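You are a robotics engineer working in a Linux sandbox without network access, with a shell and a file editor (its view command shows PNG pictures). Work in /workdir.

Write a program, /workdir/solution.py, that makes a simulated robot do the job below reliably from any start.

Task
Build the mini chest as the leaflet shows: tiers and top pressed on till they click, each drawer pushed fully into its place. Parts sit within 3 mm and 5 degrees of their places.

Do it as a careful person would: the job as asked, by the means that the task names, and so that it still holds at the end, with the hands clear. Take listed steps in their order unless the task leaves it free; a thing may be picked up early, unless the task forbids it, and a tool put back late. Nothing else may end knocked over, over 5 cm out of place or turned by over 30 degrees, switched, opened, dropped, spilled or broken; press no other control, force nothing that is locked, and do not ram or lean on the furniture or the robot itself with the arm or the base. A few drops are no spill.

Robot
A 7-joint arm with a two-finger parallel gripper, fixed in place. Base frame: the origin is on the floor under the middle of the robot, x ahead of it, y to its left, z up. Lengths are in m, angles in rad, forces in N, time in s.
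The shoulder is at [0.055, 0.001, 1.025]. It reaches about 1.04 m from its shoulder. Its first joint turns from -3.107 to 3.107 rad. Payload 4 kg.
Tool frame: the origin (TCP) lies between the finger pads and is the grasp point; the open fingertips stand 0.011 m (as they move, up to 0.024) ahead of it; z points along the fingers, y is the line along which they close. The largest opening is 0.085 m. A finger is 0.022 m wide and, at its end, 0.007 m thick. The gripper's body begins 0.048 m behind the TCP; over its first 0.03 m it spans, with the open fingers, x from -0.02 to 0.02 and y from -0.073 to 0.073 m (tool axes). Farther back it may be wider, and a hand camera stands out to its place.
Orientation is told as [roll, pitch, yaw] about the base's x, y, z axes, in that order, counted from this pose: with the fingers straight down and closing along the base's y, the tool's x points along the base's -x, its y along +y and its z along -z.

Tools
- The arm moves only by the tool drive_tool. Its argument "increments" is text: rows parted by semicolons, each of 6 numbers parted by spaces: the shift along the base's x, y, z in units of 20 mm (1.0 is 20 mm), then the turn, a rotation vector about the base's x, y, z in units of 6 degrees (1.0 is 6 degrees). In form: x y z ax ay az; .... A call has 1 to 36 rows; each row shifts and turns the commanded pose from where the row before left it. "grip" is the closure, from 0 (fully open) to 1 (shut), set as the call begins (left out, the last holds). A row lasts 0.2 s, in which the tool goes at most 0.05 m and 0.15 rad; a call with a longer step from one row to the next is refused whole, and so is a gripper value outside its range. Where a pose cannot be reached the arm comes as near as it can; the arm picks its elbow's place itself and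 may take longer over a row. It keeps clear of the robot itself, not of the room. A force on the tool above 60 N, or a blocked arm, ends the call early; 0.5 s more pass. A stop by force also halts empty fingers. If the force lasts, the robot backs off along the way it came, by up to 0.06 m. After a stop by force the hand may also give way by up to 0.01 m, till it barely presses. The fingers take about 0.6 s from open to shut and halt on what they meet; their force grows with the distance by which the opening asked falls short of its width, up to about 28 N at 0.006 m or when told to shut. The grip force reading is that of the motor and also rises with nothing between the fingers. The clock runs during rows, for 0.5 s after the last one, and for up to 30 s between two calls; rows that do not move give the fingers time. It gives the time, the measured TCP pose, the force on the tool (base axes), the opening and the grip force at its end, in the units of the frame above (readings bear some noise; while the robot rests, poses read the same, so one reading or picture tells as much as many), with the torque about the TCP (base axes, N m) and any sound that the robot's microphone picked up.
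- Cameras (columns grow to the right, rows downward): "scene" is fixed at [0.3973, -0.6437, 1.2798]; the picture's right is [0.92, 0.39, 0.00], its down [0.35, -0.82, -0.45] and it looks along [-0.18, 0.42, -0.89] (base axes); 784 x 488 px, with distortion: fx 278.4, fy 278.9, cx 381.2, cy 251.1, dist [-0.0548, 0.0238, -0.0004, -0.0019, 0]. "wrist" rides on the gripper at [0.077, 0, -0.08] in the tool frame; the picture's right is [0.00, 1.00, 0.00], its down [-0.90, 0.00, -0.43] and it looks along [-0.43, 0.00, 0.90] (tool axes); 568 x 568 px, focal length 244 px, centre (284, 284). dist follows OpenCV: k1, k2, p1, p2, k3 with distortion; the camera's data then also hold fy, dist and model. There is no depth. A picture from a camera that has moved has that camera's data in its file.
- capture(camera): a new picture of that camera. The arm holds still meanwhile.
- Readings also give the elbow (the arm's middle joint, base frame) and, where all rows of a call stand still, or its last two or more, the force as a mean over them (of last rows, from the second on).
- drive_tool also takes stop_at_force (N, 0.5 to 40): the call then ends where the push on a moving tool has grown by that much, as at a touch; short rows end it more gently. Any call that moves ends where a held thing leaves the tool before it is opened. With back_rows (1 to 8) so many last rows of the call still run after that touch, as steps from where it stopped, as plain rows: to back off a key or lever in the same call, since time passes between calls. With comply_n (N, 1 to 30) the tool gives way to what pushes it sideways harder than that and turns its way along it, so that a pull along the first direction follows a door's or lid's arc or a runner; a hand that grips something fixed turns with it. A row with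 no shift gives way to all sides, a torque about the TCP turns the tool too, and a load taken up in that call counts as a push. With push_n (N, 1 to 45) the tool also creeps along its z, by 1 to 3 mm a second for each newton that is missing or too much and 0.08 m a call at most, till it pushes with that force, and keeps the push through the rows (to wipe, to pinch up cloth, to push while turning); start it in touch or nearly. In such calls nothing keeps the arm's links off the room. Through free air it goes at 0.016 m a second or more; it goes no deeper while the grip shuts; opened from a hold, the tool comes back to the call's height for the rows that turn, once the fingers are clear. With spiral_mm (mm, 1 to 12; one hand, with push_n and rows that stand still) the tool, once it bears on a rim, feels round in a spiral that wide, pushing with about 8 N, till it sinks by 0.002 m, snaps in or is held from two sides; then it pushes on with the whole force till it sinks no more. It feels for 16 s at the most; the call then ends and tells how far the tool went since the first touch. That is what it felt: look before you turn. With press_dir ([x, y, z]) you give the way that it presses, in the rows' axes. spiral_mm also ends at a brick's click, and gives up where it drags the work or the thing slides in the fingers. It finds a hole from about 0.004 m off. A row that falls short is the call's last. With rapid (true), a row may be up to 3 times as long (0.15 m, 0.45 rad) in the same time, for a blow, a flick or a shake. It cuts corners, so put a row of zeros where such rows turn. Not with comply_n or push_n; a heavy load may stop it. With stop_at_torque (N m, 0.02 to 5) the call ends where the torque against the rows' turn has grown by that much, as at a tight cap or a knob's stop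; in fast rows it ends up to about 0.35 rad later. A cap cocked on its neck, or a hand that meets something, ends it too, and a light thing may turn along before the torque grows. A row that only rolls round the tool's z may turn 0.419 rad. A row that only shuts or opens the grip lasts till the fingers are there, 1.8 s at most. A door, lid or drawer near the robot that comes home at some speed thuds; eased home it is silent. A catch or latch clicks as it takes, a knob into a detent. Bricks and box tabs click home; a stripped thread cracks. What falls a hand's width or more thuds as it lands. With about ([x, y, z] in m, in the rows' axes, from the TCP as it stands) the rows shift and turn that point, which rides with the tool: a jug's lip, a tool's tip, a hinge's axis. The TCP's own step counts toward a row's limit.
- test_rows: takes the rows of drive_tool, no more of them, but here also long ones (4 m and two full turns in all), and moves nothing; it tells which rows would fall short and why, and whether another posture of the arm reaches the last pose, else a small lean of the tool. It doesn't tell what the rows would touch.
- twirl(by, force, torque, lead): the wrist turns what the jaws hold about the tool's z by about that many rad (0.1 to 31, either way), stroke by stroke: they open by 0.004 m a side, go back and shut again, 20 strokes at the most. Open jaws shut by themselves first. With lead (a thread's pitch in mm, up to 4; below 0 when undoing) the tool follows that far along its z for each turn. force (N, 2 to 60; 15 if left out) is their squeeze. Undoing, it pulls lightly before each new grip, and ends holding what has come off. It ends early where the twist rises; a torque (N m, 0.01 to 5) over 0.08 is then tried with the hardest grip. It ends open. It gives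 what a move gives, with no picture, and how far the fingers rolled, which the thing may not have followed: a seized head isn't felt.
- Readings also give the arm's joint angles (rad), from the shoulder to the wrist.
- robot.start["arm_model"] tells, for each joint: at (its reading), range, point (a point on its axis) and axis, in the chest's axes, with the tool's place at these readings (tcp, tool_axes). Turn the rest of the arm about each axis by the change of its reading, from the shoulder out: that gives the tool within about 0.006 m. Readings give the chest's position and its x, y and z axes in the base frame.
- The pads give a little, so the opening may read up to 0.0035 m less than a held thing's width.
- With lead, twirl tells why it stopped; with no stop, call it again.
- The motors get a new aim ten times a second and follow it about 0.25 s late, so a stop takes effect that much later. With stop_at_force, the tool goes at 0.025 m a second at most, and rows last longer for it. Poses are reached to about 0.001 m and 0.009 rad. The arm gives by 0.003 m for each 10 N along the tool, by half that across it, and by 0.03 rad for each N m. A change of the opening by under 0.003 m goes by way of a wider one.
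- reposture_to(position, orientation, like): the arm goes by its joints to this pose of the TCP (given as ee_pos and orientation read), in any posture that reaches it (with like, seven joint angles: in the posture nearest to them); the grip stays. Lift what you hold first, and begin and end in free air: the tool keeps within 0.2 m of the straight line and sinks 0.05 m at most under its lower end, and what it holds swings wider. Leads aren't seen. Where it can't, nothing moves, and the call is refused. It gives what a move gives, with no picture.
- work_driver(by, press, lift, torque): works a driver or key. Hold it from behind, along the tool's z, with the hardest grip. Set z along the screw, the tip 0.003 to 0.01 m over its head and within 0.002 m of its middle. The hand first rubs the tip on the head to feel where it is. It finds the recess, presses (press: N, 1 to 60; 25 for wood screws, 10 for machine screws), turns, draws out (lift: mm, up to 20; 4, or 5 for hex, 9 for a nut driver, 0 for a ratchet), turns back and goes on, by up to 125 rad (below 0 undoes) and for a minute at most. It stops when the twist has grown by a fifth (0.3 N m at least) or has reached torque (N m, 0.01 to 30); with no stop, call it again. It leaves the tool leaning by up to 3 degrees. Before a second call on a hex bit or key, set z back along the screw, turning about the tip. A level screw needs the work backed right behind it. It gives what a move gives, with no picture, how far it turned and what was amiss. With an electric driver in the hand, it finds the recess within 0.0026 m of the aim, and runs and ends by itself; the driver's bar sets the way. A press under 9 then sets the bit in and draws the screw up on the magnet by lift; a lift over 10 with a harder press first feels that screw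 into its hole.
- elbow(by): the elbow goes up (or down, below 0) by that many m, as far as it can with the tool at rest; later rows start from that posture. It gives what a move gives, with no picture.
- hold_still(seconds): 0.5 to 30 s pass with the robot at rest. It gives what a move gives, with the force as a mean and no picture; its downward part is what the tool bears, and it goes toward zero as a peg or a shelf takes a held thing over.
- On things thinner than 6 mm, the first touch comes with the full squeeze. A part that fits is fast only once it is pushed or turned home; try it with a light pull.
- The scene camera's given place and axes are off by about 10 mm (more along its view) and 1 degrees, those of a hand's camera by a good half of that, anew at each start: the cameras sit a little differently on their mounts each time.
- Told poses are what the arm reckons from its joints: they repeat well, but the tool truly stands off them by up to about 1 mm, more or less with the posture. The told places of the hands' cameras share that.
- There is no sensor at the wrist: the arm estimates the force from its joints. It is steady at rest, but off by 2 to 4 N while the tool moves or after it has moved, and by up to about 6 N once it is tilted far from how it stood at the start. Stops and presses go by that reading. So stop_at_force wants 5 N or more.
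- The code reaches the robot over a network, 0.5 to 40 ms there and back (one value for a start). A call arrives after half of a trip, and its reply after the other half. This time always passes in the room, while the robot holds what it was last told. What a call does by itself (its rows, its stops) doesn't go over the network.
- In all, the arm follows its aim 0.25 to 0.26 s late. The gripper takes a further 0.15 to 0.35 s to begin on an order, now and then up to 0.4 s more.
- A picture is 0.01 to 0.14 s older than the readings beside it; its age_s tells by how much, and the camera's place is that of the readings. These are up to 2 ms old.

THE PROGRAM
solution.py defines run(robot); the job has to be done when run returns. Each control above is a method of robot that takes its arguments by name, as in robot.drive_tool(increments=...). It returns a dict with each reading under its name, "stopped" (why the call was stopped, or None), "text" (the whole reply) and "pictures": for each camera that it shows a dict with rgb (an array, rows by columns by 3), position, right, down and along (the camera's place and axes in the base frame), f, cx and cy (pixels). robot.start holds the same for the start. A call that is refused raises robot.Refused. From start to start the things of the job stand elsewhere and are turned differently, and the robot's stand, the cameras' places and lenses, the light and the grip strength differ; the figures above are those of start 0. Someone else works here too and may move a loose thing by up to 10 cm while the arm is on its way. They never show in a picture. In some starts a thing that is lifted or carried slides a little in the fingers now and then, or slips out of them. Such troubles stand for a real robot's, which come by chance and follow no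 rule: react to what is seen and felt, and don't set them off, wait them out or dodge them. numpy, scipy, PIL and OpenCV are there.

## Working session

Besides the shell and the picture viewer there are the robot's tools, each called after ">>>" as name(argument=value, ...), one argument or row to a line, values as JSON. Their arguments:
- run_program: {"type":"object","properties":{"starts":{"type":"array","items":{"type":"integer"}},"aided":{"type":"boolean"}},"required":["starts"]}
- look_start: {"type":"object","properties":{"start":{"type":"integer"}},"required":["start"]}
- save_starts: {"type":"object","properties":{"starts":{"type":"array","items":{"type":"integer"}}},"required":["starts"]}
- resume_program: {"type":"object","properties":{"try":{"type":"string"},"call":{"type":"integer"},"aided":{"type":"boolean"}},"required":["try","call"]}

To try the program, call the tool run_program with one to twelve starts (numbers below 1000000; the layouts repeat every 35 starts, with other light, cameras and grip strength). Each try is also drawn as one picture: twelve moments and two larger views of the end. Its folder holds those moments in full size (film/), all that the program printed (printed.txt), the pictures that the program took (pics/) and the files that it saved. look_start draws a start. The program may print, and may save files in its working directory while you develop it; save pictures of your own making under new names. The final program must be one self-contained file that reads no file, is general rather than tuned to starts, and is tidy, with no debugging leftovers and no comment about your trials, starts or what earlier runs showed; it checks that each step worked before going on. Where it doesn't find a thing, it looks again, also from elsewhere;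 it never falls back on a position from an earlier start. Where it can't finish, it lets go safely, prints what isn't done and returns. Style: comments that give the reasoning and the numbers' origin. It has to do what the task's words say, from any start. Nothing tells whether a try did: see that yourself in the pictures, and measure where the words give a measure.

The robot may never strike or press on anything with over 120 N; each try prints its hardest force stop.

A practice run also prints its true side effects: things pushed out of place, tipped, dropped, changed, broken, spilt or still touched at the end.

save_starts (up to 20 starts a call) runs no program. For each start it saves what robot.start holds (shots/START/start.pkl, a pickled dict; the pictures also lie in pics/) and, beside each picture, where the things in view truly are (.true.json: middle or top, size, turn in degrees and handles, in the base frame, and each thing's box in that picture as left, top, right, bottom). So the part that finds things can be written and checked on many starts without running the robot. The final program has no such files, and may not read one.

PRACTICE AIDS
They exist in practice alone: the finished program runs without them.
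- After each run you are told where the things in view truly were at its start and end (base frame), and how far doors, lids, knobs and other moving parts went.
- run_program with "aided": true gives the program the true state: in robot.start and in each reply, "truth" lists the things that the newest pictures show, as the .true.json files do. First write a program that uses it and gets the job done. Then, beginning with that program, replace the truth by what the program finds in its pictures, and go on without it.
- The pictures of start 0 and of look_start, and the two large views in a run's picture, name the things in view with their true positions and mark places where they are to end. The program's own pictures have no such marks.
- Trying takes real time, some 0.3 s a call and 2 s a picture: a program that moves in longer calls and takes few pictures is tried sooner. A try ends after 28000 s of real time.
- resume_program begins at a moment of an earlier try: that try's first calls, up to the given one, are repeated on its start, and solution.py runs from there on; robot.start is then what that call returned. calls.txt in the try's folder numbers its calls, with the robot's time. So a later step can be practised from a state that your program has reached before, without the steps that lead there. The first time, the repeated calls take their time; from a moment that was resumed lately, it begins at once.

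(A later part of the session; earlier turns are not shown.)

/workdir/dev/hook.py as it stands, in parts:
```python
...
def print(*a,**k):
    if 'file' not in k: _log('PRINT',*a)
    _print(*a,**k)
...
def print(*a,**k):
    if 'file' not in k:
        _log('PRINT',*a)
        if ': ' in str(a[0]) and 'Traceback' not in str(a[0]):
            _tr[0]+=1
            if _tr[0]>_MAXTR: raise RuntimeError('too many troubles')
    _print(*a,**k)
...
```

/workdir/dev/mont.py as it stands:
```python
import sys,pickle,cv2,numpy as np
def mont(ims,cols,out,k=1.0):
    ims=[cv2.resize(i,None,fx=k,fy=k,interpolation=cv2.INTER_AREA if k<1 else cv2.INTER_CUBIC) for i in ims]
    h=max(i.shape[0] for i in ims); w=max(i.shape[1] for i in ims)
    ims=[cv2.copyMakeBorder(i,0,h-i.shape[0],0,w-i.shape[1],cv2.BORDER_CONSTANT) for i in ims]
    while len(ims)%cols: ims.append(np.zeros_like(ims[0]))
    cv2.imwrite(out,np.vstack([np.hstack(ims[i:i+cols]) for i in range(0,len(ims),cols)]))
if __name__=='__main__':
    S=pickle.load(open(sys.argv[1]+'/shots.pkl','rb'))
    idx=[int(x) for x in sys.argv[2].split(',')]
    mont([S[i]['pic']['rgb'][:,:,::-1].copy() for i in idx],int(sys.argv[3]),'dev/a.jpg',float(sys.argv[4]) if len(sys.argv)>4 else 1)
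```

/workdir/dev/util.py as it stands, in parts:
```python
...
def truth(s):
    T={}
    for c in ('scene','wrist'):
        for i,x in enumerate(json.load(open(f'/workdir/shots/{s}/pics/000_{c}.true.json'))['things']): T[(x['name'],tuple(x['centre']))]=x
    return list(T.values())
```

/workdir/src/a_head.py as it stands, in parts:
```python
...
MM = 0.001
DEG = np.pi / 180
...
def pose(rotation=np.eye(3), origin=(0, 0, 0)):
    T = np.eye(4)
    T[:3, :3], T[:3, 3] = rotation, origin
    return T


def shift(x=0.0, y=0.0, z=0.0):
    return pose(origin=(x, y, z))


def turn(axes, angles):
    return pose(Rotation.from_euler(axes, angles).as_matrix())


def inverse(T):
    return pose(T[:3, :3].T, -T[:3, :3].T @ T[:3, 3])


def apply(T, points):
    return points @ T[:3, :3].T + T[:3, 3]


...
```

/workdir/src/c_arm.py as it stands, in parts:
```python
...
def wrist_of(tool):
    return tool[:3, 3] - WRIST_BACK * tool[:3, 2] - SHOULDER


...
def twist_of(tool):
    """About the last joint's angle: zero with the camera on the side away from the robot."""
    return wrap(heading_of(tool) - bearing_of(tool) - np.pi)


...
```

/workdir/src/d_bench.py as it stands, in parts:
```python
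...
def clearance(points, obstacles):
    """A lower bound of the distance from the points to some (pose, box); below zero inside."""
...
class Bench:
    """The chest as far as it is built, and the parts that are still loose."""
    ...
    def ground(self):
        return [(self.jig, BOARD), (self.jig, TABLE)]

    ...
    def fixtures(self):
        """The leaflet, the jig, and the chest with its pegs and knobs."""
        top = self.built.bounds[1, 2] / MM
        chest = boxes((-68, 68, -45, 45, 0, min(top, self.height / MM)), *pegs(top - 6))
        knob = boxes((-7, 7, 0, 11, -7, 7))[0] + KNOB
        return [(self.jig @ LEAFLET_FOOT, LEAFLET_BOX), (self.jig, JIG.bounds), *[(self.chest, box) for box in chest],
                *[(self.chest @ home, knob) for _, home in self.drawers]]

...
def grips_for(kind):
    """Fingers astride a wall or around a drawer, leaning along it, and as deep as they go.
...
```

```bash
cd /workdir; export OMP_NUM_THREADS=1; ls runs | tail -7; grep -n "STEP right drawer of row 2" -A14 runs/027_start9/log.txt | cut -c1-200; cat > dev/t20.py <<'E'
exec(open('/workdir/dev/util.py').read())
def P(x,y,z,a,b,c): return shift(x*MM,y*MM,z*MM)@turn('xyz',np.array([a,b,c])*DEG)
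jig=P(421,-512.8,728.2,0,0,-135); b=Bench(jig)
T=jig@P(317.6,102.4,0,-5.4,-9.8,-61.7)
for g in grips_for('drawer'):
    tool=T@g.pose; r=np.linalg.norm(wrist_of(tool))
    if r<0.725: print(round(g.width*1000),np.round(g.pose[:3,3]*1000),round(g.lean/DEG),'r %.3f'%r,[round(float(clearance(apply(tool,g.skin),[o]))*1000,1) for o in b.ground()+b.fixtures()[:1]],round(twist_of(tool)/DEG),round(np.arccos(-tool[2,2])/DEG))
E
python3 dev/t20.py
```

```text
026_start9
027_start0
027_start11
027_start17
027_start19
027_start22
027_start9
338: 369.7 STEP right drawer of row 2 cpu 30 wall 376
339- 369.7 PRINT right drawer of row 2: no grip reaches the yellow drawer
340- 369.7   test True 0.9s
341- 377.9   move 31 {'opening': 0.085, 'rest': 2} at [268.3 -50.9 220.4] err [0.5 0.3 0.4] F [-0.4  1.1 -0.7] gap 0.0853 q [ 0.  -0.   1.7  0.6]   4.3s
342- 377.9 view 32
343- 377.9     meas white drawer q 0.80 vis 0.57 fill 0.97 (394.4 -202.8 -2.0 | 5.7 3.5 59.8) 
344- 377.9     meas orange drawer q 0.79 vis 1.00 fill 1.00 (393.4 -69.3 -2.6 | 4.1 7.8 28.4) 
345- 377.9     meas yellow drawer q 0.86 vis 0.84 fill 0.99 (317.6 102.7 0.0 | -5.4 -9.8 -61.8) search
346- 377.9     meas yellow drawer q 0.22 vis 0.95 fill 0.73 (288.9 88.1 2.3 | -0.5 -10.0 -63.6) search
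347- 377.9     meas yellow drawer q 0.17 vis 0.77 fill 0.83 (343.6 109.7 -0.0 | 0.0 -0.0 -79.4) search
348- 377.9 PRINT right drawer of row 2: no grip reaches the yellow drawer
349- 377.9   test True 0.9s
350- 381.4   move 5 {'opening': 0.085, 'rest': 2} at [267.4 -50.6 220.4] err [-0.2  0.5  0.4] F [ 0.1  0.6 -0.6] gap 0.0853 q [ 0.  -0.   1.7  0.6]   1.1s
351- 381.4 view 33
352- 381.4     meas white drawer q 0.81 vis 0.57 fill 0.97 (394.5 -203.1 -2.3 | 5.8 3.6 59.9) 
54 [ -0. -42.  26.] -60 r 0.641 [13.7, 13.0, -18.3] -48 55
54 [ -0. -41.  27.] -55 r 0.653 [14.4, 13.3, -17.9] -47 50
54 [ -0. -40.  28.] -50 r 0.667 [15.5, 13.5, -17.2] -46 45
54 [ -0. -39.  28.] -45 r 0.683 [15.6, 13.8, -16.3] -45 41
54 [ -0. -38.  29.] -40 r 0.701 [15.8, 14.0, -16.0] -44 36
54 [ -0. -36.  29.] -35 r 0.720 [16.0, 14.2, -17.3] -43 31
54 [ -0. -36.  29.] 35 r 0.720 [16.0, 14.2, -17.3] 137 31
54 [ -0. -38.  29.] 40 r 0.701 [15.8, 14.0, -16.0] 136 36
54 [ -0. -39.  28.] 45 r 0.683 [15.6, 13.8, -16.3] 135 41
54 [ -0. -40.  28.] 50 r 0.667 [13.2, 13.5, -17.2] 134 45
54 [ -0. -41.  27.] 55 r 0.653 [1.8, 10.8, -17.9] 133 50
54 [ -0. -42.  26.] 60 r 0.641 [-3.9, -0.6, -18.3] 132 55
54 [ -0. -17.  26.] -60 r 0.658 [14.4, 10.7, -22.0] -47 55
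54 [ -0. -16.  27.] -55 r 0.670 [14.7, 11.0, -20.5] -46 50
54 [ -0. -15.  28.] -50 r 0.685 [15.0, 11.2, -18.5] -45 45
54 [ -0. -14.  28.] -45 r 0.701 [15.2, 11.5, -18.0] -44 41
54 [ -0. -13.  29.] -40 r 0.719 [15.5, 11.7, -17.3] -43 36
54 [ -0. -13.  29.] 40 r 0.719 [15.5, 11.7, -17.3] 137 36
54 [ -0. -14.  28.] 45 r 0.701 [15.2, 11.5, -18.0] 136 41
54 [ -0. -15.  28.] 50 r 0.685 [10.9, 11.2, -18.5] 135 45
54 [ -0. -16.  27.] 55 r 0.670 [-0.6, 8.4, -20.5] 134 50
54 [ -0. -17.  26.] 60 r 0.658 [-4.2, -3.0, -22.0] 133 55
54 [-0.  8. 32.] -60 r 0.676 [18.0, 14.2, -19.8] -45 55
54 [-0.  9. 29.] -55 r 0.688 [14.4, 10.6, -17.2] -44 50
54 [-0. 10. 28.] -50 r 0.702 [12.7, 8.9, -15.5] -43 45
54 [-0. 11. 28.] -45 r 0.719 [12.9, 9.2, -15.0] -42 41
54 [-0. 11. 28.] 45 r 0.719 [12.9, 9.2, -15.0] 138 41
54 [-0. 10. 28.] 50 r 0.702 [8.5, 8.9, -15.5] 137 45
54 [-0.  9. 29.] 55 r 0.688 [-0.9, 8.1, -17.2] 136 50
54 [-0.  8. 32.] 60 r 0.676 [-4.3, 0.6, -19.8] 135 55
3 [-26. -20.  41.] -55 r 0.688 [16.4, 20.7, -35.5] -47 50
3 [-26. -18.  39.] -50 r 0.702 [13.9, 17.8, -34.8] -46 45
3 [-26. -17.  37.] -45 r 0.718 [11.3, 14.9, -34.8] -45 41
3 [-26. -17.  37.] 45 r 0.718 [11.3, 14.9, -34.8] 135 41
3 [-26. -18.  39.] 50 r 0.702 [13.9, 17.8, -34.8] 134 45
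3 [-26. -20.  41.] 55 r 0.688 [9.6, 18.6, -35.5] 133 50
3 [ 26. -20.  41.] -55 r 0.651 [20.3, 29.3, 2.4] -44 50
3 [ 26. -18.  39.] -50 r 0.666 [17.5, 26.5, 1.8] -43 45
3 [ 26. -17.  37.] -45 r 0.683 [14.6, 23.6, 0.6] -42 41
3 [ 26. -15.  35.] -40 r 0.701 [11.7, 20.7, 0.8] -41 36
3 [ 26. -14.  33.] -35 r 0.721 [9.8, 18.8, -0.3] -40 31
3 [ 26. -14.  33.] 35 r 0.721 [9.8, 18.8, -0.3] 140 31
3 [ 26. -15.  35.] 40 r 0.701 [11.7, 20.7, 0.8] 139 36
3 [ 26. -17.  37.] 45 r 0.683 [14.6, 23.6, 0.6] 138 41
3 [ 26. -18.  39.] 50 r 0.666 [17.5, 26.5, 1.8] 137 45
3 [ 26. -20.  41.] 55 r 0.651 [18.3, 27.3, 2.4] 136 50
```

```bash
cd /workdir; grep -n "PRINT" runs/027_start22/log.txt; awk '/STEP left drawer of row 1/{p=1} /STEP right drawer of row 1/{p=0} p' runs/027_start22/log.txt | grep -v "meas .*search" | cut -c1-210 | head -70
```

```text
187: 184.0 PRINT left drawer of row 1: the yellow drawer does not sit in the fingers as it was taken
191: 195.8 PRINT left drawer of row 1: a move fell short (None)
214: 239.6 PRINT left drawer of row 1: the yellow drawer slipped out of the fingers
262: 282.9 PRINT left drawer of row 1: the white drawer lies otherwise than it seemed
445: 474.2 PRINT right drawer of row 2: the fingers met something on the way to the yellow drawer
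617: 620.6 PRINT right drawer of row 3: the orange drawer does not go into its bay
636: 640.7 PRINT right drawer of row 3: the orange drawer slipped out of the fingers
749: 721.1 PRINT The chest is built.
 168.4 STEP left drawer of row 1 cpu 22 wall 188
 168.4   test True 0.4s
 168.4   test True 0.2s
 168.4 TAKE yellow drawer (-308.1 -199.1 -0.1 | -0.2 0.2 -3.6) grip w 54 lean 22.5 final True
 172.8   move 14 {'opening': 0.085, 'rest': 2} at [-310.5 -238.    84.3] err [-0.2 -1.5  0. ] F [-2.   0.3  2.5] gap 0.0853 q [-0.6  1.3  0.7  1. ]   2.1s
 172.8 view 15
 172.8     meas yellow drawer q 0.84 vis 1.00 fill 1.00 (-307.4 -198.9 1.0 | -0.1 0.1 -4.0) 
 174.4   move 1 {'opening': 0.067, 'rest': 3} at [-310.8 -252.9   72.1] err [0.3 0.4 0.2] F [-2.8  0.9  2. ] gap 0.0672 q [-0.6  1.4  0.7  0.8]   0.8s
 176.9   move 1 {'stop_at_force': 9} at [-309.5 -236.7   30.1] err [ 0.4 -0.5 -0.2] F [-2.3 -0.3  1.6] gap 0.0672 q [-0.5  1.6  0.6  0.7]   1.4s
 178.7   move 1 {'opening': 0, 'rest': 3} at [-309.5 -236.8   30.4] err [ 0.3 -0.3  0.2] F [-2.2 -0.9  1.2] gap 0.054 q [-0.5  1.6  0.6  0.7]   1.5s
 178.7   test True 1.0s
 182.4   move 13 {'opening': None, 'rest': 2} at [ -29.8 -140.7   68.8] err [-0.4  0.2  0.4] F [-2.1 -0.6  1.5] gap 0.054 q [-0.4  2.1  0.2  1.1]   2.9s
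 184.0   move 1 {'stop_at_force': 9} at [ -29.1 -140.6   48.7] err [0.3 0.4 0.3] F [-1.7 -0.8  4.1] gap 0.054 q [-0.5  2.2  0.3  1.1]   1.5s
 184.0 view 16
 184.0     held q 0.66 vis 0.88 (-0.4 0.4 -17.9 | -0.6 0.5 0.2) in chest (-29.5 -102.2 0.5 | -0.5 0.2 0.0) ['0.19', '0.66']
 184.0 PRINT left drawer of row 1: the yellow drawer does not sit in the fingers as it was taken
 184.0 PUT yellow drawer ['(150.0 -104.0 0.0 | 0.0 0.0 0.0)', '(-150.0 6.0 0.0 | 0.0 0.0 -30.0)', '(150.0 6.0 0.0 | 0.0 0.0 0.0)', '(-150.0 6.0 0.0 | 0.0 0.0 -120.0)']
 184.0   test True 1.6s
 195.8   move 53 {'rest': 2} at [ 101.7 -141.9   80.5] err [-48.3  -0.4   6.3] F [-0.9 -1.1  1.1] gap 0.054 q [ 1.7  1.7 -2.  -3.1]   9.0s
 195.8 PRINT left drawer of row 1: a move fell short (None)
 195.8 PUT yellow drawer ['(150.0 -126.0 0.0 | 0.0 0.0 90.0)', '(150.0 -148.0 0.0 | 0.0 0.0 180.0)', '(150.0 -148.0 0.0 | 0.0 0.0 0.0)', '(180.0 -38.0 0.0 | 0.0 0.0 120.0)']
 195.8   test False 0.5s
 195.8   test True 0.2s
 200.3   move 15 {'rest': 2} at [ 149.3 -111.    74.7] err [-0.7 -0.5  0.5] F [-0.4  0.6  3.1] gap 0.054 q [ 1.4  2.2 -1.7 -2.1]   3.0s
 202.3   move 1 {'stop_at_force': 6} at [ 149.8 -111.2   49. ] err [-0.2 -0.7 20.3] F [-1.1 -0.9  3.7] gap 0.054 q [ 1.4  2.2 -1.7 -2.1]  stopped in row 2: the force on the tool changed by as much as was aske 1
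 203.3   move 1 {'stop_at_force': 6} at [ 149.6 -110.4   49.1] err [-0.4  0.1 20.4] F [1.4 0.8 2.4] gap 0.054 q [ 1.3  2.2 -1.7 -2.1]  stopped in row 1: the force on the tool changed by as much as was aske 1.2s
 205.1   move 1 {'opening': 0.067, 'rest': 3} at [ 149.6 -110.4   49.1] err [0. 0. 0.] F [1.3 1.5 1.3] gap 0.0676 q [ 1.3  2.2 -1.7 -2.1]   1.2s
 206.2   move 1 {} at [149.9 -94.2  90.6] err [ 0.4 -0.9 -0.1] F [ 1.1 -1.5 -0.5] gap 0.0676 q [ 1.4  2.2 -1.7 -2.2]   1.5s
 209.5   move 1 {'rest': 0} at [149.8 -94.3 325.8] err [ -0.1  -0.1 -24.2] F [ 1.1  0.6 -1.1] gap 0.0676 q [ 0.4  3.1 -2.1 -2.6]   2.0s
 211.6   move 1 {} at [  14.6 -135.2  346.2] err [28.7  8.7 -3.8] F [-0.8  0.4  0.8] gap 0.0676 q [ 0.8  3.1 -1.  -2.7]   1.2s
 223.9 REPOSTURE True [-0.958, -0.065, -0.059, 1.955, -0.017, 0.726, 0.028] None 0
 223.9   test True 1.0s
 223.9   test True 0.2s
 223.9 TAKE yellow drawer (150.0 -148.0 0.0 | 0.0 0.0 180.0) grip w 54 lean 22.5 final True
 227.8   move 12 {'opening': 0.085, 'rest': 2} at [ 150.2 -110.1   84.3] err [0.2 0.4 0.1] F [ 0.1 -0.2  0.6] gap 0.0853 q [0.1 0.  1.4 0.4]   1.8s
 227.8 view 17
 227.8     meas yellow drawer q 0.82 vis 1.00 fill 0.99 (149.9 -149.6 0.9 | -0.1 0.0 -179.4) 
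 229.3   move 1 {'opening': 0.067, 'rest': 3} at [149.2 -95.4  71.8] err [-0.  -0.4  0. ] F [0.5 0.9 0.9] gap 0.0672 q [0.1 0.  1.4 0.4]   0.8s
 231.9   move 1 {'stop_at_force': 9} at [ 149.1 -112.5   30.1] err [-0.4 -0.3 -0.1] F [2.4 1.1 2.2] gap 0.0672 q [0.1 0.  1.3 0.4]   1.3s
 233.8   move 1 {'opening': 0, 'rest': 3} at [ 149.1 -112.4   30.3] err [-0.2 -0.   0.2] F [1.6 0.5 2.2] gap 0.054 q [0.1 0.  1.3 0.4]   1.5s
 233.8   test True 0.3s
 239.6   move 29 {'opening': None, 'rest': 2} at [   8.  -139.7  120.5] err [37.4  0.6 52. ] F [-1.4  0.7  0.8] gap 0.0 q [ 0.4 -1.   0.6 -1.2]  stopped in row 26: the held thing left the tool; the commanded po
 239.6 PRINT left drawer of row 1: the yellow drawer slipped out of the fingers
 239.6   test True 0.9s
 246.0   move 27 {'opening': 0.085, 'rest': 2} at [ -12.4 -187.4  219.5] err [ 0.7 -1.6 -0.5] F [-1.8  0.5  0.7] gap 0.0853 q [ 0.1 -0.   1.   0.2]   3.0s
 246.0 view 18
 246.0   test True 2.7s
 246.0 TAKE yellow drawer (1.4 -118.1 1.0 | 0.2 -0.0 58.3) grip w 54 lean 30.0 final True
 259.0   move 25 {'opening': 0.085, 'rest': 2} at [  34.9 -141.    84.3] err [-0.4 -1.9 -0.7] F [-2.2  1.5  1.2] gap 0.0853 q [ 0.3 -1.   0.9 -0.7]   4.2s
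 259.0 view 19
 259.0     meas yellow drawer q 0.82 vis 0.84 fill 0.99 (1.3 -118.1 1.1 | -0.0 0.0 58.4) 
 260.6   move 1 {'opening': 0.067, 'rest': 3} at [  54.1 -151.6   69.4] err [-0.2 -0.8  0.2] F [-1.8  0.3  2. ] gap 0.0672 q [ 0.3 -1.   0.9 -0.6]   0.8s
 263.1   move 1 {'stop_at_force': 9} at [  35.2 -140.    29.9] err [ 0.1 -1.  -0.3] F [-2.4 -0.1  0.5] gap 0.0672 q [ 0.3 -1.2  0.8 -0.5]   1.5s
 264.8   move 1 {'opening': 0, 'rest': 3} at [  35.3 -139.9   30.2] err [ 0.1 -0.4  0.1] F [-1.6 -0.6  1.2] gap 0.054 q [ 0.3 -1.2  0.8 -0.5]   1.5s
 264.8 PUT yellow drawer ['(150.0 -126.0 0.0 | 0.0 0.0 90.0)', '(150.0 -126.0 0.0 | 0.0 0.0 0.0)', '(150.0 -16.0 0.0 | 0.0 0.0 60.0)', '(150.0 -126.0 0.0 | 0.0 0.0 180.0)']
 264.8   test True 0.2s
 268.6   move 9 {'rest': 2} at [ 189.5 -125.1   73.4] err [-0.3  0.9 -0.7] F [-0.3 -1.4  0.1] gap 0.054 q [ 0.3 -0.6  1.4 -0.5]   2.9s
 271.3   move 1 {'stop_at_force': 6} at [ 189.4 -125.6   30.1] err [-0.4  0.4  1.5] F [ 1.8 -0.2  3.3] gap 0.054 q [ 0.3 -0.7  1.3 -0.4]  stopped in row 3: the force on the tool changed by as much as was aske 3
 273.0   move 1 {'opening': 0.067, 'rest': 3} at [ 189.4 -125.6   30.1] err [0. 0. 0.] F [0.7 0.7 1.9] gap 0.0676 q [ 0.3 -0.7  1.3 -0.4]   1.1s
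 274.1   move 1 {} at [ 212.5 -126.1   68.8] err [ 0.6 -0.6 -0.3] F [ 0.3 -0.4 -0.5] gap 0.0676 q [ 0.3 -0.6  1.4 -0.5]   0.7s
 274.1   test True 0.9s
 274.1 TAKE white drawer (-75.2 -132.2 86.4 | 72.3 -1.6 -92.2) grip w 54 lean -35.0 final False
 282.9   move 29 {'opening': 0.085, 'rest': 2} at [-107.5 -130.3  137.8] err [-0.6  0.8  0.7] F [-0.8  0.9  0.2] gap 0.0853 q [-0.1  0.6  1.3  0.7]   3.5s
 282.9 view 20
 282.9     meas white drawer q 0.86 vis 0.78 fill 0.99 (-110.3 -144.5 0.7 | -0.0 0.0 -2.6) 
 282.9     meas white drawer q 0.01 vis 1.00 fill 0.17 (-73.2 -135.8 85.3 | 72.8 -0.8 -93.1) 
 282.9     meas white drawer q 0.00 vis 1.00 fill 0.10 (-72.0 -122.1 86.3 | 76.4 0.3 -95.6) 
 282.9 PRINT left drawer of row 1: the white drawer lies otherwise than it seemed
 282.9   test True 1.3s
 290.1   move 21 {'opening': 0.085, 'rest': 2} at [-111.1 -221.2  219.7] err [-0.8  0.3 -0.3] F [-1.8  2.3 -0.6] gap 0.0853 q [ 0.1 -0.   1.  -0.1]   3.0s
```

```bash
cd /workdir; sed -n 216,240p runs/027_start22/log.txt | cut -c1-150; echo ...; sed -n 432,460p runs/027_start22/log.txt | cut -c1-210; echo ...; sed -n 535,640p runs/027_start22/log.txt | grep -v "meas .*search"| cut -c1-210
```

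```text
 246.0   move 27 {'opening': 0.085, 'rest': 2} at [ -12.4 -187.4  219.5] err [ 0.7 -1.6 -0.5] F [-1.8  0.5  0.7] gap 0.0853 q [ 0.1 -0.   1.   0.2]   
 246.0 view 18
 246.0     meas yellow drawer q 0.88 vis 1.00 fill 1.00 (1.4 -118.1 1.0 | 0.2 -0.0 58.3) search
 246.0     meas yellow drawer q 0.21 vis 1.00 fill 0.69 (29.7 -135.6 0.2 | -0.0 0.0 -121.7) search
 246.0     meas yellow drawer q 0.14 vis 1.00 fill 0.58 (-29.0 -99.3 1.0 | -0.1 -0.0 58.3) search
 246.0     meas white drawer q 0.88 vis 1.00 fill 1.00 (-110.3 -143.6 0.9 | 0.1 0.0 -2.7) search
 246.0     meas orange drawer q 0.90 vis 0.95 fill 0.99 (-242.2 -94.5 0.7 | -0.1 -0.2 91.4) search
 246.0     meas orange drawer q 0.81 vis 0.99 fill 1.00 (247.2 -207.3 0.3 | -0.3 -0.1 91.0) search
 246.0     meas orange drawer q 0.30 vis 1.00 fill 0.71 (-209.7 -94.5 2.0 | -0.4 -1.5 -88.2) search
 246.0     meas orange drawer q 0.37 vis 1.00 fill 0.81 (216.4 -207.9 0.6 | -0.1 -0.1 91.1) search
 246.0     meas orange drawer q 0.51 vis 0.77 fill 0.93 (271.7 -205.8 5.3 | 8.5 -0.3 -87.1) search
 246.0     meas orange drawer q 0.55 vis 0.60 fill 0.89 (-288.2 -96.7 1.1 | 3.8 -1.8 -88.8) search
 246.0     meas yellow drawer q 0.71 vis 1.00 fill 1.00 (6.8 -106.2 87.5 | 91.6 -10.7 -30.9) search
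 246.0     meas white drawer q 0.66 vis 1.00 fill 0.99 (-75.2 -132.2 86.4 | 72.3 -1.6 -92.2) search
 246.0     meas white drawer q 0.02 vis 0.81 fill 0.21 (-21.2 -46.4 150.3 | 103.7 26.1 6.2) search
 246.0     meas white drawer q 0.01 vis 0.74 fill 0.20 (-6.4 -73.9 135.7 | 74.7 -36.4 -170.8) search
 246.0     meas orange drawer q 0.81 vis 0.99 fill 1.00 (247.2 -207.3 0.3 | -0.3 -0.1 91.0) search
 246.0     meas orange drawer q 0.37 vis 1.00 fill 0.81 (216.4 -207.9 0.6 | -0.1 -0.1 91.1) search
 246.0     meas orange drawer q 0.51 vis 0.77 fill 0.93 (271.7 -205.8 5.3 | 8.5 -0.3 -87.1) search
 246.0   test True 2.7s
 246.0 TAKE yellow drawer (1.4 -118.1 1.0 | 0.2 -0.0 58.3) grip w 54 lean 30.0 final True
 259.0   move 25 {'opening': 0.085, 'rest': 2} at [  34.9 -141.    84.3] err [-0.4 -1.9 -0.7] F [-2.2  1.5  1.2] gap 0.0853 q [ 0.3 -1.   0.9 -0.7]   
 259.0 view 19
 259.0     meas yellow drawer q 0.82 vis 0.84 fill 0.99 (1.3 -118.1 1.1 | -0.0 0.0 58.4) 
 260.6   move 1 {'opening': 0.067, 'rest': 3} at [  54.1 -151.6   69.4] err [-0.2 -0.8  0.2] F [-1.8  0.3  2. ] gap 0.0672 q [ 0.3 -1.   0.9 -0.6]   0
...
 459.1 view 37
 459.1     meas white drawer q 0.84 vis 1.00 fill 1.00 (-110.6 -144.7 0.4 | -0.0 0.1 -2.5) 
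 459.1     chest q 0.61 vis 0.95 (-0.0 0.1 0.9 | -0.1 0.0 0.1)
 459.1 OUT orange drawer 0.1 fill 0.96
 459.1 STEP right drawer of row 2 cpu 49 wall 454
 459.1   test True 0.7s
 459.1 TAKE yellow drawer (334.0 106.1 -1.2 | 3.8 9.7 112.9) grip w 3 lean -40.0 final False
 469.5   move 38 {'opening': 0.085, 'rest': 2} at [302.7  83.7  95.6] err [ 0.8 -0.  -1.7] F [-1.5 -0.6  0.6] gap 0.0853 q [-0.7  0.1  1.   1. ]   5.6s
 469.5 view 38
 469.5     meas yellow drawer q 0.76 vis 0.88 fill 0.91 (334.0 106.2 -1.4 | 3.8 7.7 113.2) 
 471.1   move 1 {'opening': 0.016, 'rest': 3} at [314.4  61.2  79.3] err [ 0.3  0.2 -0.4] F [-0.8 -1.8 -1.3] gap 0.0164 q [-0.7  0.2  0.9  1.1]   0.8s
 473.3   move 1 {'stop_at_force': 9} at [308.4  77.5  56.5] err [ 5.9 -4.7 14.7] F [-2.5  0.8 -0.6] gap 0.016 q [-0.7  0.2  0.9  1.1]  stopped in row 2: the force on the tool changed by as much as was aske 2.0s
 474.2   move 1 {} at [314.4  61.2  80.5] err [0.3 0.2 0.8] F [-1.3 -0.8  0.3] gap 0.0164 q [-0.7  0.2  0.9  1.1]   0.9s
 474.2 PRINT right drawer of row 2: the fingers met something on the way to the yellow drawer
 474.2   test True 0.5s
 474.2 TAKE yellow drawer (334.0 106.2 -1.4 | 3.8 7.7 113.2) grip w 3 lean -30.0 final False
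 479.6   move 18 {'opening': 0.085, 'rest': 2} at [333.3  84.   90.3] err [0.1 0.8 0.2] F [-1.1 -1.9  0. ] gap 0.0853 q [ 0.5 -0.   1.  -0.8]   2.4s
 479.6 view 39
 479.6     meas yellow drawer q 0.84 vis 0.89 fill 0.91 (332.4 111.1 -1.5 | 4.8 8.2 116.5) 
 481.1   move 1 {'opening': 0.016, 'rest': 3} at [313.6  85.6  76.2] err [0.  0.2 0.5] F [0.7 1.4 1.6] gap 0.0155 q [ 0.4 -0.   1.  -0.7]   0.8s
 483.6   move 1 {'stop_at_force': 9} at [333.3  89.7  35.8] err [-0.   0.9  0.4] F [-1.1 -2.1  1.9] gap 0.0155 q [ 0.4 -0.   0.9 -0.7]   1.4s
 485.3   move 1 {'opening': 0, 'rest': 3} at [333.4  89.5  35.4] err [ 0.1  0.2 -0.2] F [ 0.1 -1.4  1.9] gap 0.0027 q [ 0.4 -0.   0.9 -0.7]   1.2s
 485.3 PUT yellow drawer ['(300.0 28.0 0.0 | 0.0 0.0 60.0)', '(300.0 -38.0 0.0 | 0.0 0.0 120.0)', '(210.0 6.0 0.0 | 0.0 0.0 120.0)', '(270.0 6.0 0.0 | 0.0 0.0 -150.0)']
 485.3   test True 0.2s
 489.1   move 13 {'rest': 2} at [277.4  12.2  77.4] err [ 0.5  0.4 -0.3] F [ 0.6 -1.4 -0.2] gap 0.0027 q [ 0.7 -0.1  1.3 -1.7]   3.1s
 491.7   move 1 {'stop_at_force': 6} at [277.2  11.5  33.6] err [ 0.3 -0.4  1.4] F [-0.  -0.4  2.3] gap 0.0027 q [ 0.7 -0.1  1.3 -1.7]   2.3s
 493.2   move 1 {'opening': 0.016, 'rest': 3} at [277.   11.7  32.6] err [-0.1  0.  -0.3] F [ 0.8 -0.6  0.1] gap 0.016 q [ 0.7 -0.1  1.3 -1.7]   1.2s
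 494.3   move 1 {} at [257.4  22.8  71.6] err [-0.2 -0.2 -0. ] F [ 0.6 -0.7 -0.1] gap 0.016 q [ 0.7 -0.1  1.4 -1.7]   1.4s
 494.3   test True 0.2s
...
 564.8 TAKE orange drawer (245.3 -208.6 1.0 | 0.1 0.0 91.2) grip w 54 lean 10.0 final True
 569.9   move 18 {'opening': 0.085, 'rest': 2} at [ 273.5 -208.5   83.8] err [-0.2 -0.6 -0.8] F [-2.   0.4  1.8] gap 0.0853 q [ 0.2 -0.3  1.  -0.5]   2.6s
 569.9 view 48
 569.9     meas orange drawer q 0.76 vis 1.00 fill 0.98 (245.1 -207.7 0.7 | 0.0 0.0 91.0) 
 571.4   move 1 {'opening': 0.067, 'rest': 3} at [ 281.2 -207.    73.8] err [-0.2 -0.   0.1] F [-0.4 -1.3  1.8] gap 0.0672 q [ 0.2 -0.3  1.  -0.5]   0.8s
 574.0   move 1 {'stop_at_force': 9} at [ 272.7 -207.2   29. ] err [-0.8 -0.  -0.4] F [ 0.8 -0.9  2.6] gap 0.0672 q [ 0.1 -0.3  0.9 -0.5]   1.9s
 575.7   move 1 {'opening': 0, 'rest': 3} at [ 272.8 -207.2   29.3] err [-0.3 -0.1  0.1] F [ 1.6 -1.   2.3] gap 0.054 q [ 0.1 -0.3  0.9 -0.5]   2.0s
 575.7   test True 0.2s
 580.5   move 17 {'opening': None, 'rest': 2} at [  31.6 -129.5  147.3] err [ 1.3 -0.1 -0.7] F [-1.3 -1.7 -1.2] gap 0.054 q [ 0.7 -0.6  0.7 -2.3]   4.4s
 582.0   move 1 {'stop_at_force': 9} at [  30.3 -129.5  128. ] err [ 0.  -0.1 -0. ] F [-0.7 -0.1  2. ] gap 0.054 q [ 0.7 -0.6  0.7 -2.3]   2.4s
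 582.0 view 49
 582.0     held q 0.73 vis 0.70 (-0.0 -1.4 0.9 | -0.6 -0.2 0.6) in chest (30.1 -103.4 98.8 | -0.6 -0.2 0.7) ['0.73', '0.73']
 582.0     chest q 0.63 vis 0.11 (-0.3 0.9 1.2 | -0.1 -0.0 -0.1)
 582.0   test True 0.4s
 583.2   move 1 {'step': 0.01} at [  29.2 -122.2  126.6] err [-0.3  0.4 -0.4] F [-1.1 -2.3  0.5] gap 0.054 q [ 0.7 -0.7  0.6 -2.3]   1.1s
 584.2   move 1 {'step': 0.01} at [  29.6 -119.1  127.4] err [0.1 0.5 0.4] F [-1.4 -1.7  0.8] gap 0.054 q [ 0.7 -0.7  0.7 -2.3]   0.8s
 585.1   move 1 {'step': 0.01} at [  29.6 -116.6  127.3] err [ 0.1 -0.1  0.3] F [-0.9 -1.4 -0.5] gap 0.054 q [ 0.7 -0.7  0.7 -2.3]   0.7s
 586.8   move 1 {'stop_at_force': 6, 'step': 0.002} at [  29.6 -107.3  127.1] err [0.1 0.3 0.2] F [-1.8 -0.8  1.3] gap 0.054 q [ 0.7 -0.7  0.7 -2.3]   1.6s
 586.8 view 50
 586.8     held q 0.65 vis 0.70 (0.0 -3.9 1.2 | -1.9 -0.0 1.0) in chest (30.3 -83.6 98.6 | -1.0 0.2 0.3) ['0.65', '0.65']
 586.8     chest q 0.56 vis 0.19 (-0.1 0.7 -1.1 | -1.9 -0.3 0.3)
 588.3   move 1 {'step': 0.01} at [  29.1 -125.9  127.3] err [-0.5  0.6  0.2] F [ 0.   0.3 -0.5] gap 0.054 q [ 0.7 -0.7  0.6 -2.3]   1.3s
 588.3 view 51
 588.3     held q 0.71 vis 0.70 (0.0 -1.6 1.0 | -0.6 -0.1 0.6) in chest (29.9 -99.9 98.5 | 0.3 0.0 0.0) ['0.71', '0.71']
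 588.3     chest q 0.57 vis 0.13 (0.7 -0.0 1.5 | -0.2 -0.1 0.2)
 588.3   test True 0.3s
 589.5   move 1 {'step': 0.01} at [  31.6 -123.3  127.3] err [ 0.6 -0.2  0. ] F [-1.8 -1.4 -1.2] gap 0.054 q [ 0.7 -0.7  0.7 -2.3]   0.7s
 590.5   move 1 {'step': 0.01} at [  30.9 -119.9  126.8] err [-0.1  0.2 -0.5] F [-0.2  0.4  0.5] gap 0.054 q [ 0.7 -0.7  0.6 -2.3]   0.8s
 591.4   move 1 {'step': 0.01} at [  30.5 -117.4  127.4] err [-0.4 -0.3  0.1] F [ 0.6 -0.1 -0.9] gap 0.054 q [ 0.7 -0.7  0.7 -2.3]   0.7s
 593.1   move 1 {'stop_at_force': 6, 'step': 0.002} at [  30.7 -108.5  126.9] err [-0.2 -0.4 -0.3] F [-1.6 -0.8  0.8] gap 0.054 q [ 0.7 -0.7  0.7 -2.3]   1.8s
 593.1 view 52
 593.1     held q 0.66 vis 0.71 (-0.0 -3.1 1.1 | -1.4 0.1 0.9) in chest (29.9 -83.4 97.8 | -0.8 0.4 0.0) ['0.66', '0.66']
 593.1     chest q 0.56 vis 0.18 (0.2 -0.3 -1.3 | -2.0 -0.3 0.0)
 594.6   move 1 {'step': 0.01} at [  30.1 -127.8  127.5] err [-0.6  0.   0.5] F [-2.  -0.1  0.9] gap 0.054 q [ 0.7 -0.7  0.6 -2.3]   1.5s
 594.6 view 53
 594.6     held q 0.72 vis 0.70 (-0.0 -1.5 0.9 | -0.6 -0.1 0.6) in chest (29.4 -101.1 98.2 | 0.1 0.2 -0.3) ['0.72', '0.71']
 594.6     chest q 0.64 vis 0.12 (0.9 -1.4 1.9 | -0.2 -0.2 0.3)
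 594.6   test True 0.4s
 595.8   move 1 {'step': 0.01} at [  32.3 -124.6  128. ] err [ 0.3 -0.   0.3] F [-0.7  0.  -0.2] gap 0.054 q [ 0.7 -0.7  0.7 -2.3]   1.0s
 596.7   move 1 {'step': 0.01} at [  31.8 -121.3  127.1] err [-0.1  0.3 -0.6] F [-0.3 -1.4  0.6] gap 0.054 q [ 0.7 -0.7  0.7 -2.3]   0.8s
 597.7   move 1 {'step': 0.01} at [  32.2 -118.4  128.1] err [0.3 0.1 0.4] F [ 0.2 -3.2  0.3] gap 0.054 q [ 0.7 -0.7  0.7 -2.3]   0.8s
 599.4   move 1 {'stop_at_force': 6, 'step': 0.002} at [  31.6 -109.3  127.6] err [-0.3  0.2 -0.1] F [-3.7 -0.6 -2.6] gap 0.054 q [ 0.7 -0.7  0.7 -2.3]   2.1s
 599.4 view 54
 599.4     held q 0.67 vis 0.71 (-0.0 -2.4 1.1 | -1.0 -0.1 0.6) in chest (30.6 -82.2 98.0 | -0.5 0.3 0.3) ['0.67', '0.66']
 599.4     chest q 0.54 vis 0.18 (0.7 -0.9 -1.7 | -2.7 -0.4 -0.5)
 601.1   move 1 {'step': 0.01} at [  31.5 -129.9  128.2] err [-0.2 -0.1  0.5] F [0.1 0.7 1.6] gap 0.054 q [ 0.7 -0.7  0.6 -2.3]   1.8s
 601.1 view 55
 601.1     held q 0.72 vis 0.70 (-0.0 -1.5 0.9 | -0.6 -0.2 0.5) in chest (30.5 -101.7 98.5 | 0.1 0.1 -0.1) ['0.72', '0.72']
 601.1     chest q 0.64 vis 0.12 (1.6 -2.3 2.4 | -0.2 -0.1 0.1)
 601.1   test True 0.3s
 602.3   move 1 {'step': 0.01} at [  31.3 -125.8  127.8] err [ 0.4 -0.2 -0.4] F [ 0.1 -0.6  0.8] gap 0.054 q [ 0.7 -0.7  0.7 -2.3]   0.8s
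 603.3   move 1 {'step': 0.01} at [  31.1 -122.7  128.6] err [ 0.2 -0.   0.4] F [ 0.6 -2.4 -1.4] gap 0.054 q [ 0.7 -0.7  0.7 -2.3]   0.7s
 604.2   move 1 {'step': 0.01} at [  31.2 -119.8  128.5] err [ 0.4 -0.2  0.3] F [-2.4 -2.7  0.3] gap 0.054 q [ 0.7 -0.7  0.7 -2.3]   0.8s
 605.9   move 1 {'stop_at_force': 6, 'step': 0.002} at [  30.9 -110.4  127.7] err [ 0.   0.2 -0.5] F [-1.6 -2.  -2.5] gap 0.054 q [ 0.7 -0.7  0.7 -2.3]   2.0s
 605.9 view 56
 605.9     held q 0.68 vis 0.70 (-0.0 -1.7 0.9 | -0.7 -0.1 0.6) in chest (29.4 -81.7 97.4 | -0.4 0.2 0.1) ['0.68', '0.67']
 605.9     chest q 0.56 vis 0.17 (1.0 -1.5 -0.7 | -2.1 -0.4 -0.9)
 607.6   move 1 {'step': 0.01} at [  30.9 -131.3  128.4] err [-0.   0.1  0.6] F [-0.1  1.3 -1.6] gap 0.054 q [ 0.7 -0.7  0.7 -2.3]   1.8s
 607.6 view 57
 607.6     held q 0.73 vis 0.70 (-0.0 -1.5 0.9 | -0.6 -0.1 0.5) in chest (29.5 -102.4 97.9 | -0.4 -0.1 0.0) ['0.73', '0.73']
 607.6     chest q 0.63 vis 0.11 (1.4 -1.8 1.5 | -0.2 -0.0 0.1)
 607.6   test True 0.3s
 608.8   move 1 {'step': 0.01} at [  31.3 -125.3  128. ] err [-0.3 -0.3 -0.2] F [-2.3 -0.1 -0.3] gap 0.054 q [ 0.7 -0.7  0.7 -2.3]   0.8s
 609.8   move 1 {'step': 0.01} at [  31.1 -122.2  127.8] err [-0.5 -0.2 -0.4] F [-0.7 -1.4  0.2] gap 0.054 q [ 0.7 -0.7  0.7 -2.3]   0.7s
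 610.7   move 1 {'step': 0.01} at [  31.6 -119.1  128.1] err [-0.  -0.  -0.1] F [ 0.5 -1.9 -0.6] gap 0.054 q [ 0.7 -0.7  0.7 -2.3]   1.1s
 612.4   move 1 {'stop_at_force': 6, 'step': 0.002} at [  31.2 -109.7  127.7] err [-0.4  0.3 -0.5] F [-1.1 -3.4 -4.2] gap 0.054 q [ 0.7 -0.7  0.7 -2.3]   2.8s
 612.4 view 58
 612.4     held q 0.65 vis 0.70 (0.1 -1.2 1.2 | -0.1 -0.2 0.3) in chest (29.9 -81.0 98.5 | 0.2 0.0 -0.1) ['0.65', '0.65']
 612.4     chest q 0.54 vis 0.18 (0.9 -1.9 -1.6 | -2.8 -0.3 -0.9)
 614.1   move 1 {'step': 0.01} at [  32.2 -131.   128.3] err [1.  0.1 0.5] F [ 0.   0.4 -0.1] gap 0.054 q [ 0.7 -0.7  0.7 -2.3]   2.2s
 614.1 view 59
 614.1     held q 0.72 vis 0.70 (0.0 -1.5 0.9 | -0.6 -0.1 0.6) in chest (30.8 -102.5 98.9 | 0.0 0.0 -0.0) ['0.72', '0.72']
 614.1     chest q 0.66 vis 0.11 (1.6 -3.0 2.3 | -0.2 -0.0 0.2)
 614.1   test True 0.4s
 615.4   move 1 {'step': 0.01} at [  31.7 -126.4  126.9] err [-0.2 -0.2 -0.4] F [-1.3 -1.3  2.2] gap 0.054 q [ 0.7 -0.7  0.7 -2.3]   0.8s
 616.3   move 1 {'step': 0.01} at [  32.6 -123.2  127.9] err [ 0.7 -0.1  0.6] F [-2.9 -0.1 -0.1] gap 0.054 q [ 0.7 -0.7  0.7 -2.3]   0.7s
 617.2   move 1 {'step': 0.01} at [  31.3 -119.6  127. ] err [-0.6  0.5 -0.3] F [-1.8 -1.3 -1. ] gap 0.054 q [ 0.7 -0.7  0.7 -2.3]   0.8s
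 618.9   move 1 {'stop_at_force': 6, 'step': 0.002} at [  31.3 -110.9  127.2] err [-0.6  0.2 -0.1] F [-2.8 -1.4  1.2] gap 0.054 q [ 0.7 -0.7  0.7 -2.3]   2.2s
 618.9 view 60
 618.9     held q 0.67 vis 0.71 (0.0 -1.9 1.0 | -0.8 -0.2 0.5) in chest (29.5 -81.6 97.2 | -0.2 -0.0 0.1) ['0.67', '0.67']
 618.9     chest q 0.51 vis 0.18 (0.7 -2.0 -1.4 | -2.3 -0.4 -0.6)
 620.6   move 1 {'step': 0.01} at [  31.5 -132.1  126.9] err [ 0.2 -0.3 -0.4] F [-1.2  1.3 -0.1] gap 0.054 q [ 0.7 -0.7  0.6 -2.3]   2.3s
 620.6 PRINT right drawer of row 3: the orange drawer does not go into its bay
 620.6 PUT orange drawer ['(150.0 -104.0 0.0 | 0.0 0.0 0.0)', '(150.0 6.0 0.0 | 0.0 0.0 0.0)', '(150.0 -104.0 0.0 | 0.0 0.0 90.0)', '(-150.0 -148.0 0.0 | 0.0 0.0 0.0)']
 620.6   test True 0.5s
 623.9   move 8 {'rest': 2} at [ 150.9 -132.1   73.7] err [0.9 0.3 0. ] F [-1.3 -0.8 -0.3] gap 0.054 q [ 0.5 -0.8  0.6 -2. ]   2.7s
 626.4   move 1 {'stop_at_force': 6} at [ 150.3 -132.5   34.2] err [ 0.3 -0.1  6. ] F [-1.5  0.1  2.1] gap 0.054 q [ 0.4 -0.8  0.5 -1.9]  stopped in row 3: the force on the tool changed by as much as was aske 2
 627.4   move 1 {'stop_at_force': 6} at [ 150.2 -130.4   33.5] err [0.2 2.  5.3] F [-2.5  0.1  1.4] gap 0.054 q [ 0.4 -0.9  0.5 -1.9]  stopped in row 2: the force on the tool changed by as much as was aske 1.7s
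 629.1   move 1 {'opening': 0.067, 'rest': 3} at [ 150.2 -130.4   33.4] err [ 0.   0.  -0.1] F [-0.8  0.4  0.5] gap 0.0676 q [ 0.4 -0.9  0.5 -1.9]   1.7s
 630.2   move 1 {} at [ 150.1 -138.8   78. ] err [-0.2 -0.2  0.4] F [0.1 1.7 1.2] gap 0.0676 q [ 0.5 -0.8  0.6 -1.9]   0.9s
 630.2   test True 0.2s
 630.2   test True 0.1s
 630.2 TAKE orange drawer (150.0 -104.0 0.0 | -0.0 0.0 0.0) grip w 54 lean 10.0 final True
 632.3   move 5 {'opening': 0.085, 'rest': 2} at [ 150.3 -137.3   83.6] err [ 0.3  0.1 -0.1] F [-0.3  0.3 -0.7] gap 0.0853 q [ 0.5 -0.7  0.6 -2. ]   1.2s
 632.3 view 61
 632.3     meas orange drawer q 0.83 vis 1.00 fill 0.98 (150.1 -102.7 0.8 | -0.1 0.0 0.3) 
 633.9   move 1 {'opening': 0.067, 'rest': 3} at [ 150.  -143.8   74.5] err [-0.3  0.   0.7] F [-2.  -0.3  0.2] gap 0.0672 q [ 0.5 -0.8  0.6 -1.9]   0.9s
 636.4   move 1 {'stop_at_force': 9} at [ 150.5 -136.1   28.5] err [ 0.2  0.1 -1. ] F [ 0.1  1.1 -0.3] gap 0.0672 q [ 0.4 -0.9  0.5 -1.9]   1.6s
 638.1   move 1 {'opening': 0, 'rest': 3} at [ 150.5 -136.1   28.8] err [ 0.1  0.  -0.2] F [ 0.3  0.4 -0.1] gap 0.054 q [ 0.4 -0.9  0.5 -1.9]   2.2s
 638.1   test True 0.2s
 640.7   move 8 {'opening': None, 'rest': 2} at [  33.5 -136.2  106.6] err [  1.1   2.2 -42. ] F [ 2.6 -0.2  1.5] gap 0.0 q [ 0.6 -0.7  0.6 -2.2]  stopped in row 11: the held thing left the tool; the commanded 
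 640.7 PRINT right drawer of row 3: the orange drawer slipped out of the fingers
 640.7   test True 0.2s
 647.7   move 30 {'opening': 0.085, 'rest': 2} at [  32.9 -182.3  218.2] err [-0.4 -2.7 -1.8] F [-0.4  1.3  2.1] gap 0.0848 q [ 0.  -0.   1.   0.2]   3.6s
 647.7 view 62
```

```bash
cd /workdir; export OMP_NUM_THREADS=1; cat > dev/t22.py <<'E'
exec(open('/workdir/dev/util.py').read())
for s in range(35):
    T={x['name']:x for x in truth(s)}
    if 'drawer plinth' in T and 'mini chest leaflet' in T:
        p,l=T['drawer plinth'],T['mini chest leaflet']
        if s==0 or s==1: print(l)
        k=[k for k in p if 'turn' in k or 'yaw' in k][0]
        J=shift(*p['centre'])@turn('z',p[k]*DEG)
        print(s,np.round(apply(inverse(J),np.array(l['centre']))*1000),round(l[k]-p[k],1),l.get('size'))
E
python3 dev/t22.py
```

```text
{'name': 'mini chest leaflet', 'centre': [0.612, -0.577, 0.853], 'size': [0.42, 0.193, 0.265], 'yaw': -131.0, 'tilt': 0, 'foot_top_z': [0.72, 0.985], 'box': [0, 163, 222, 467]}
1 [ 11. 231. 114.] 4.0 [0.42, 0.193, 0.265]
3 [ 13. 233. 114.] 3.0 [0.42, 0.193, 0.265]
6 [ -8. 223. 114.] 1.0 [0.42, 0.193, 0.265]
11 [ 17. 231. 114.] -2.0 [0.42, 0.193, 0.265]
17 [ 22. 221. 114.] -2.0 [0.42, 0.193, 0.265]
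21 [  0. 209. 114.] 0.0 [0.42, 0.193, 0.265]
22 [ 23. 231. 114.] -3.0 [0.42, 0.193, 0.265]
30 [ 18. 232. 114.] 0.0 [0.42, 0.193, 0.265]
32 [  3. 212. 114.] 0.0 [0.42, 0.193, 0.265]
33 [ 23. 236. 114.] 2.0 [0.42, 0.193, 0.265]
34 [  0. 209. 114.] 0.0 [0.42, 0.193, 0.265]
```

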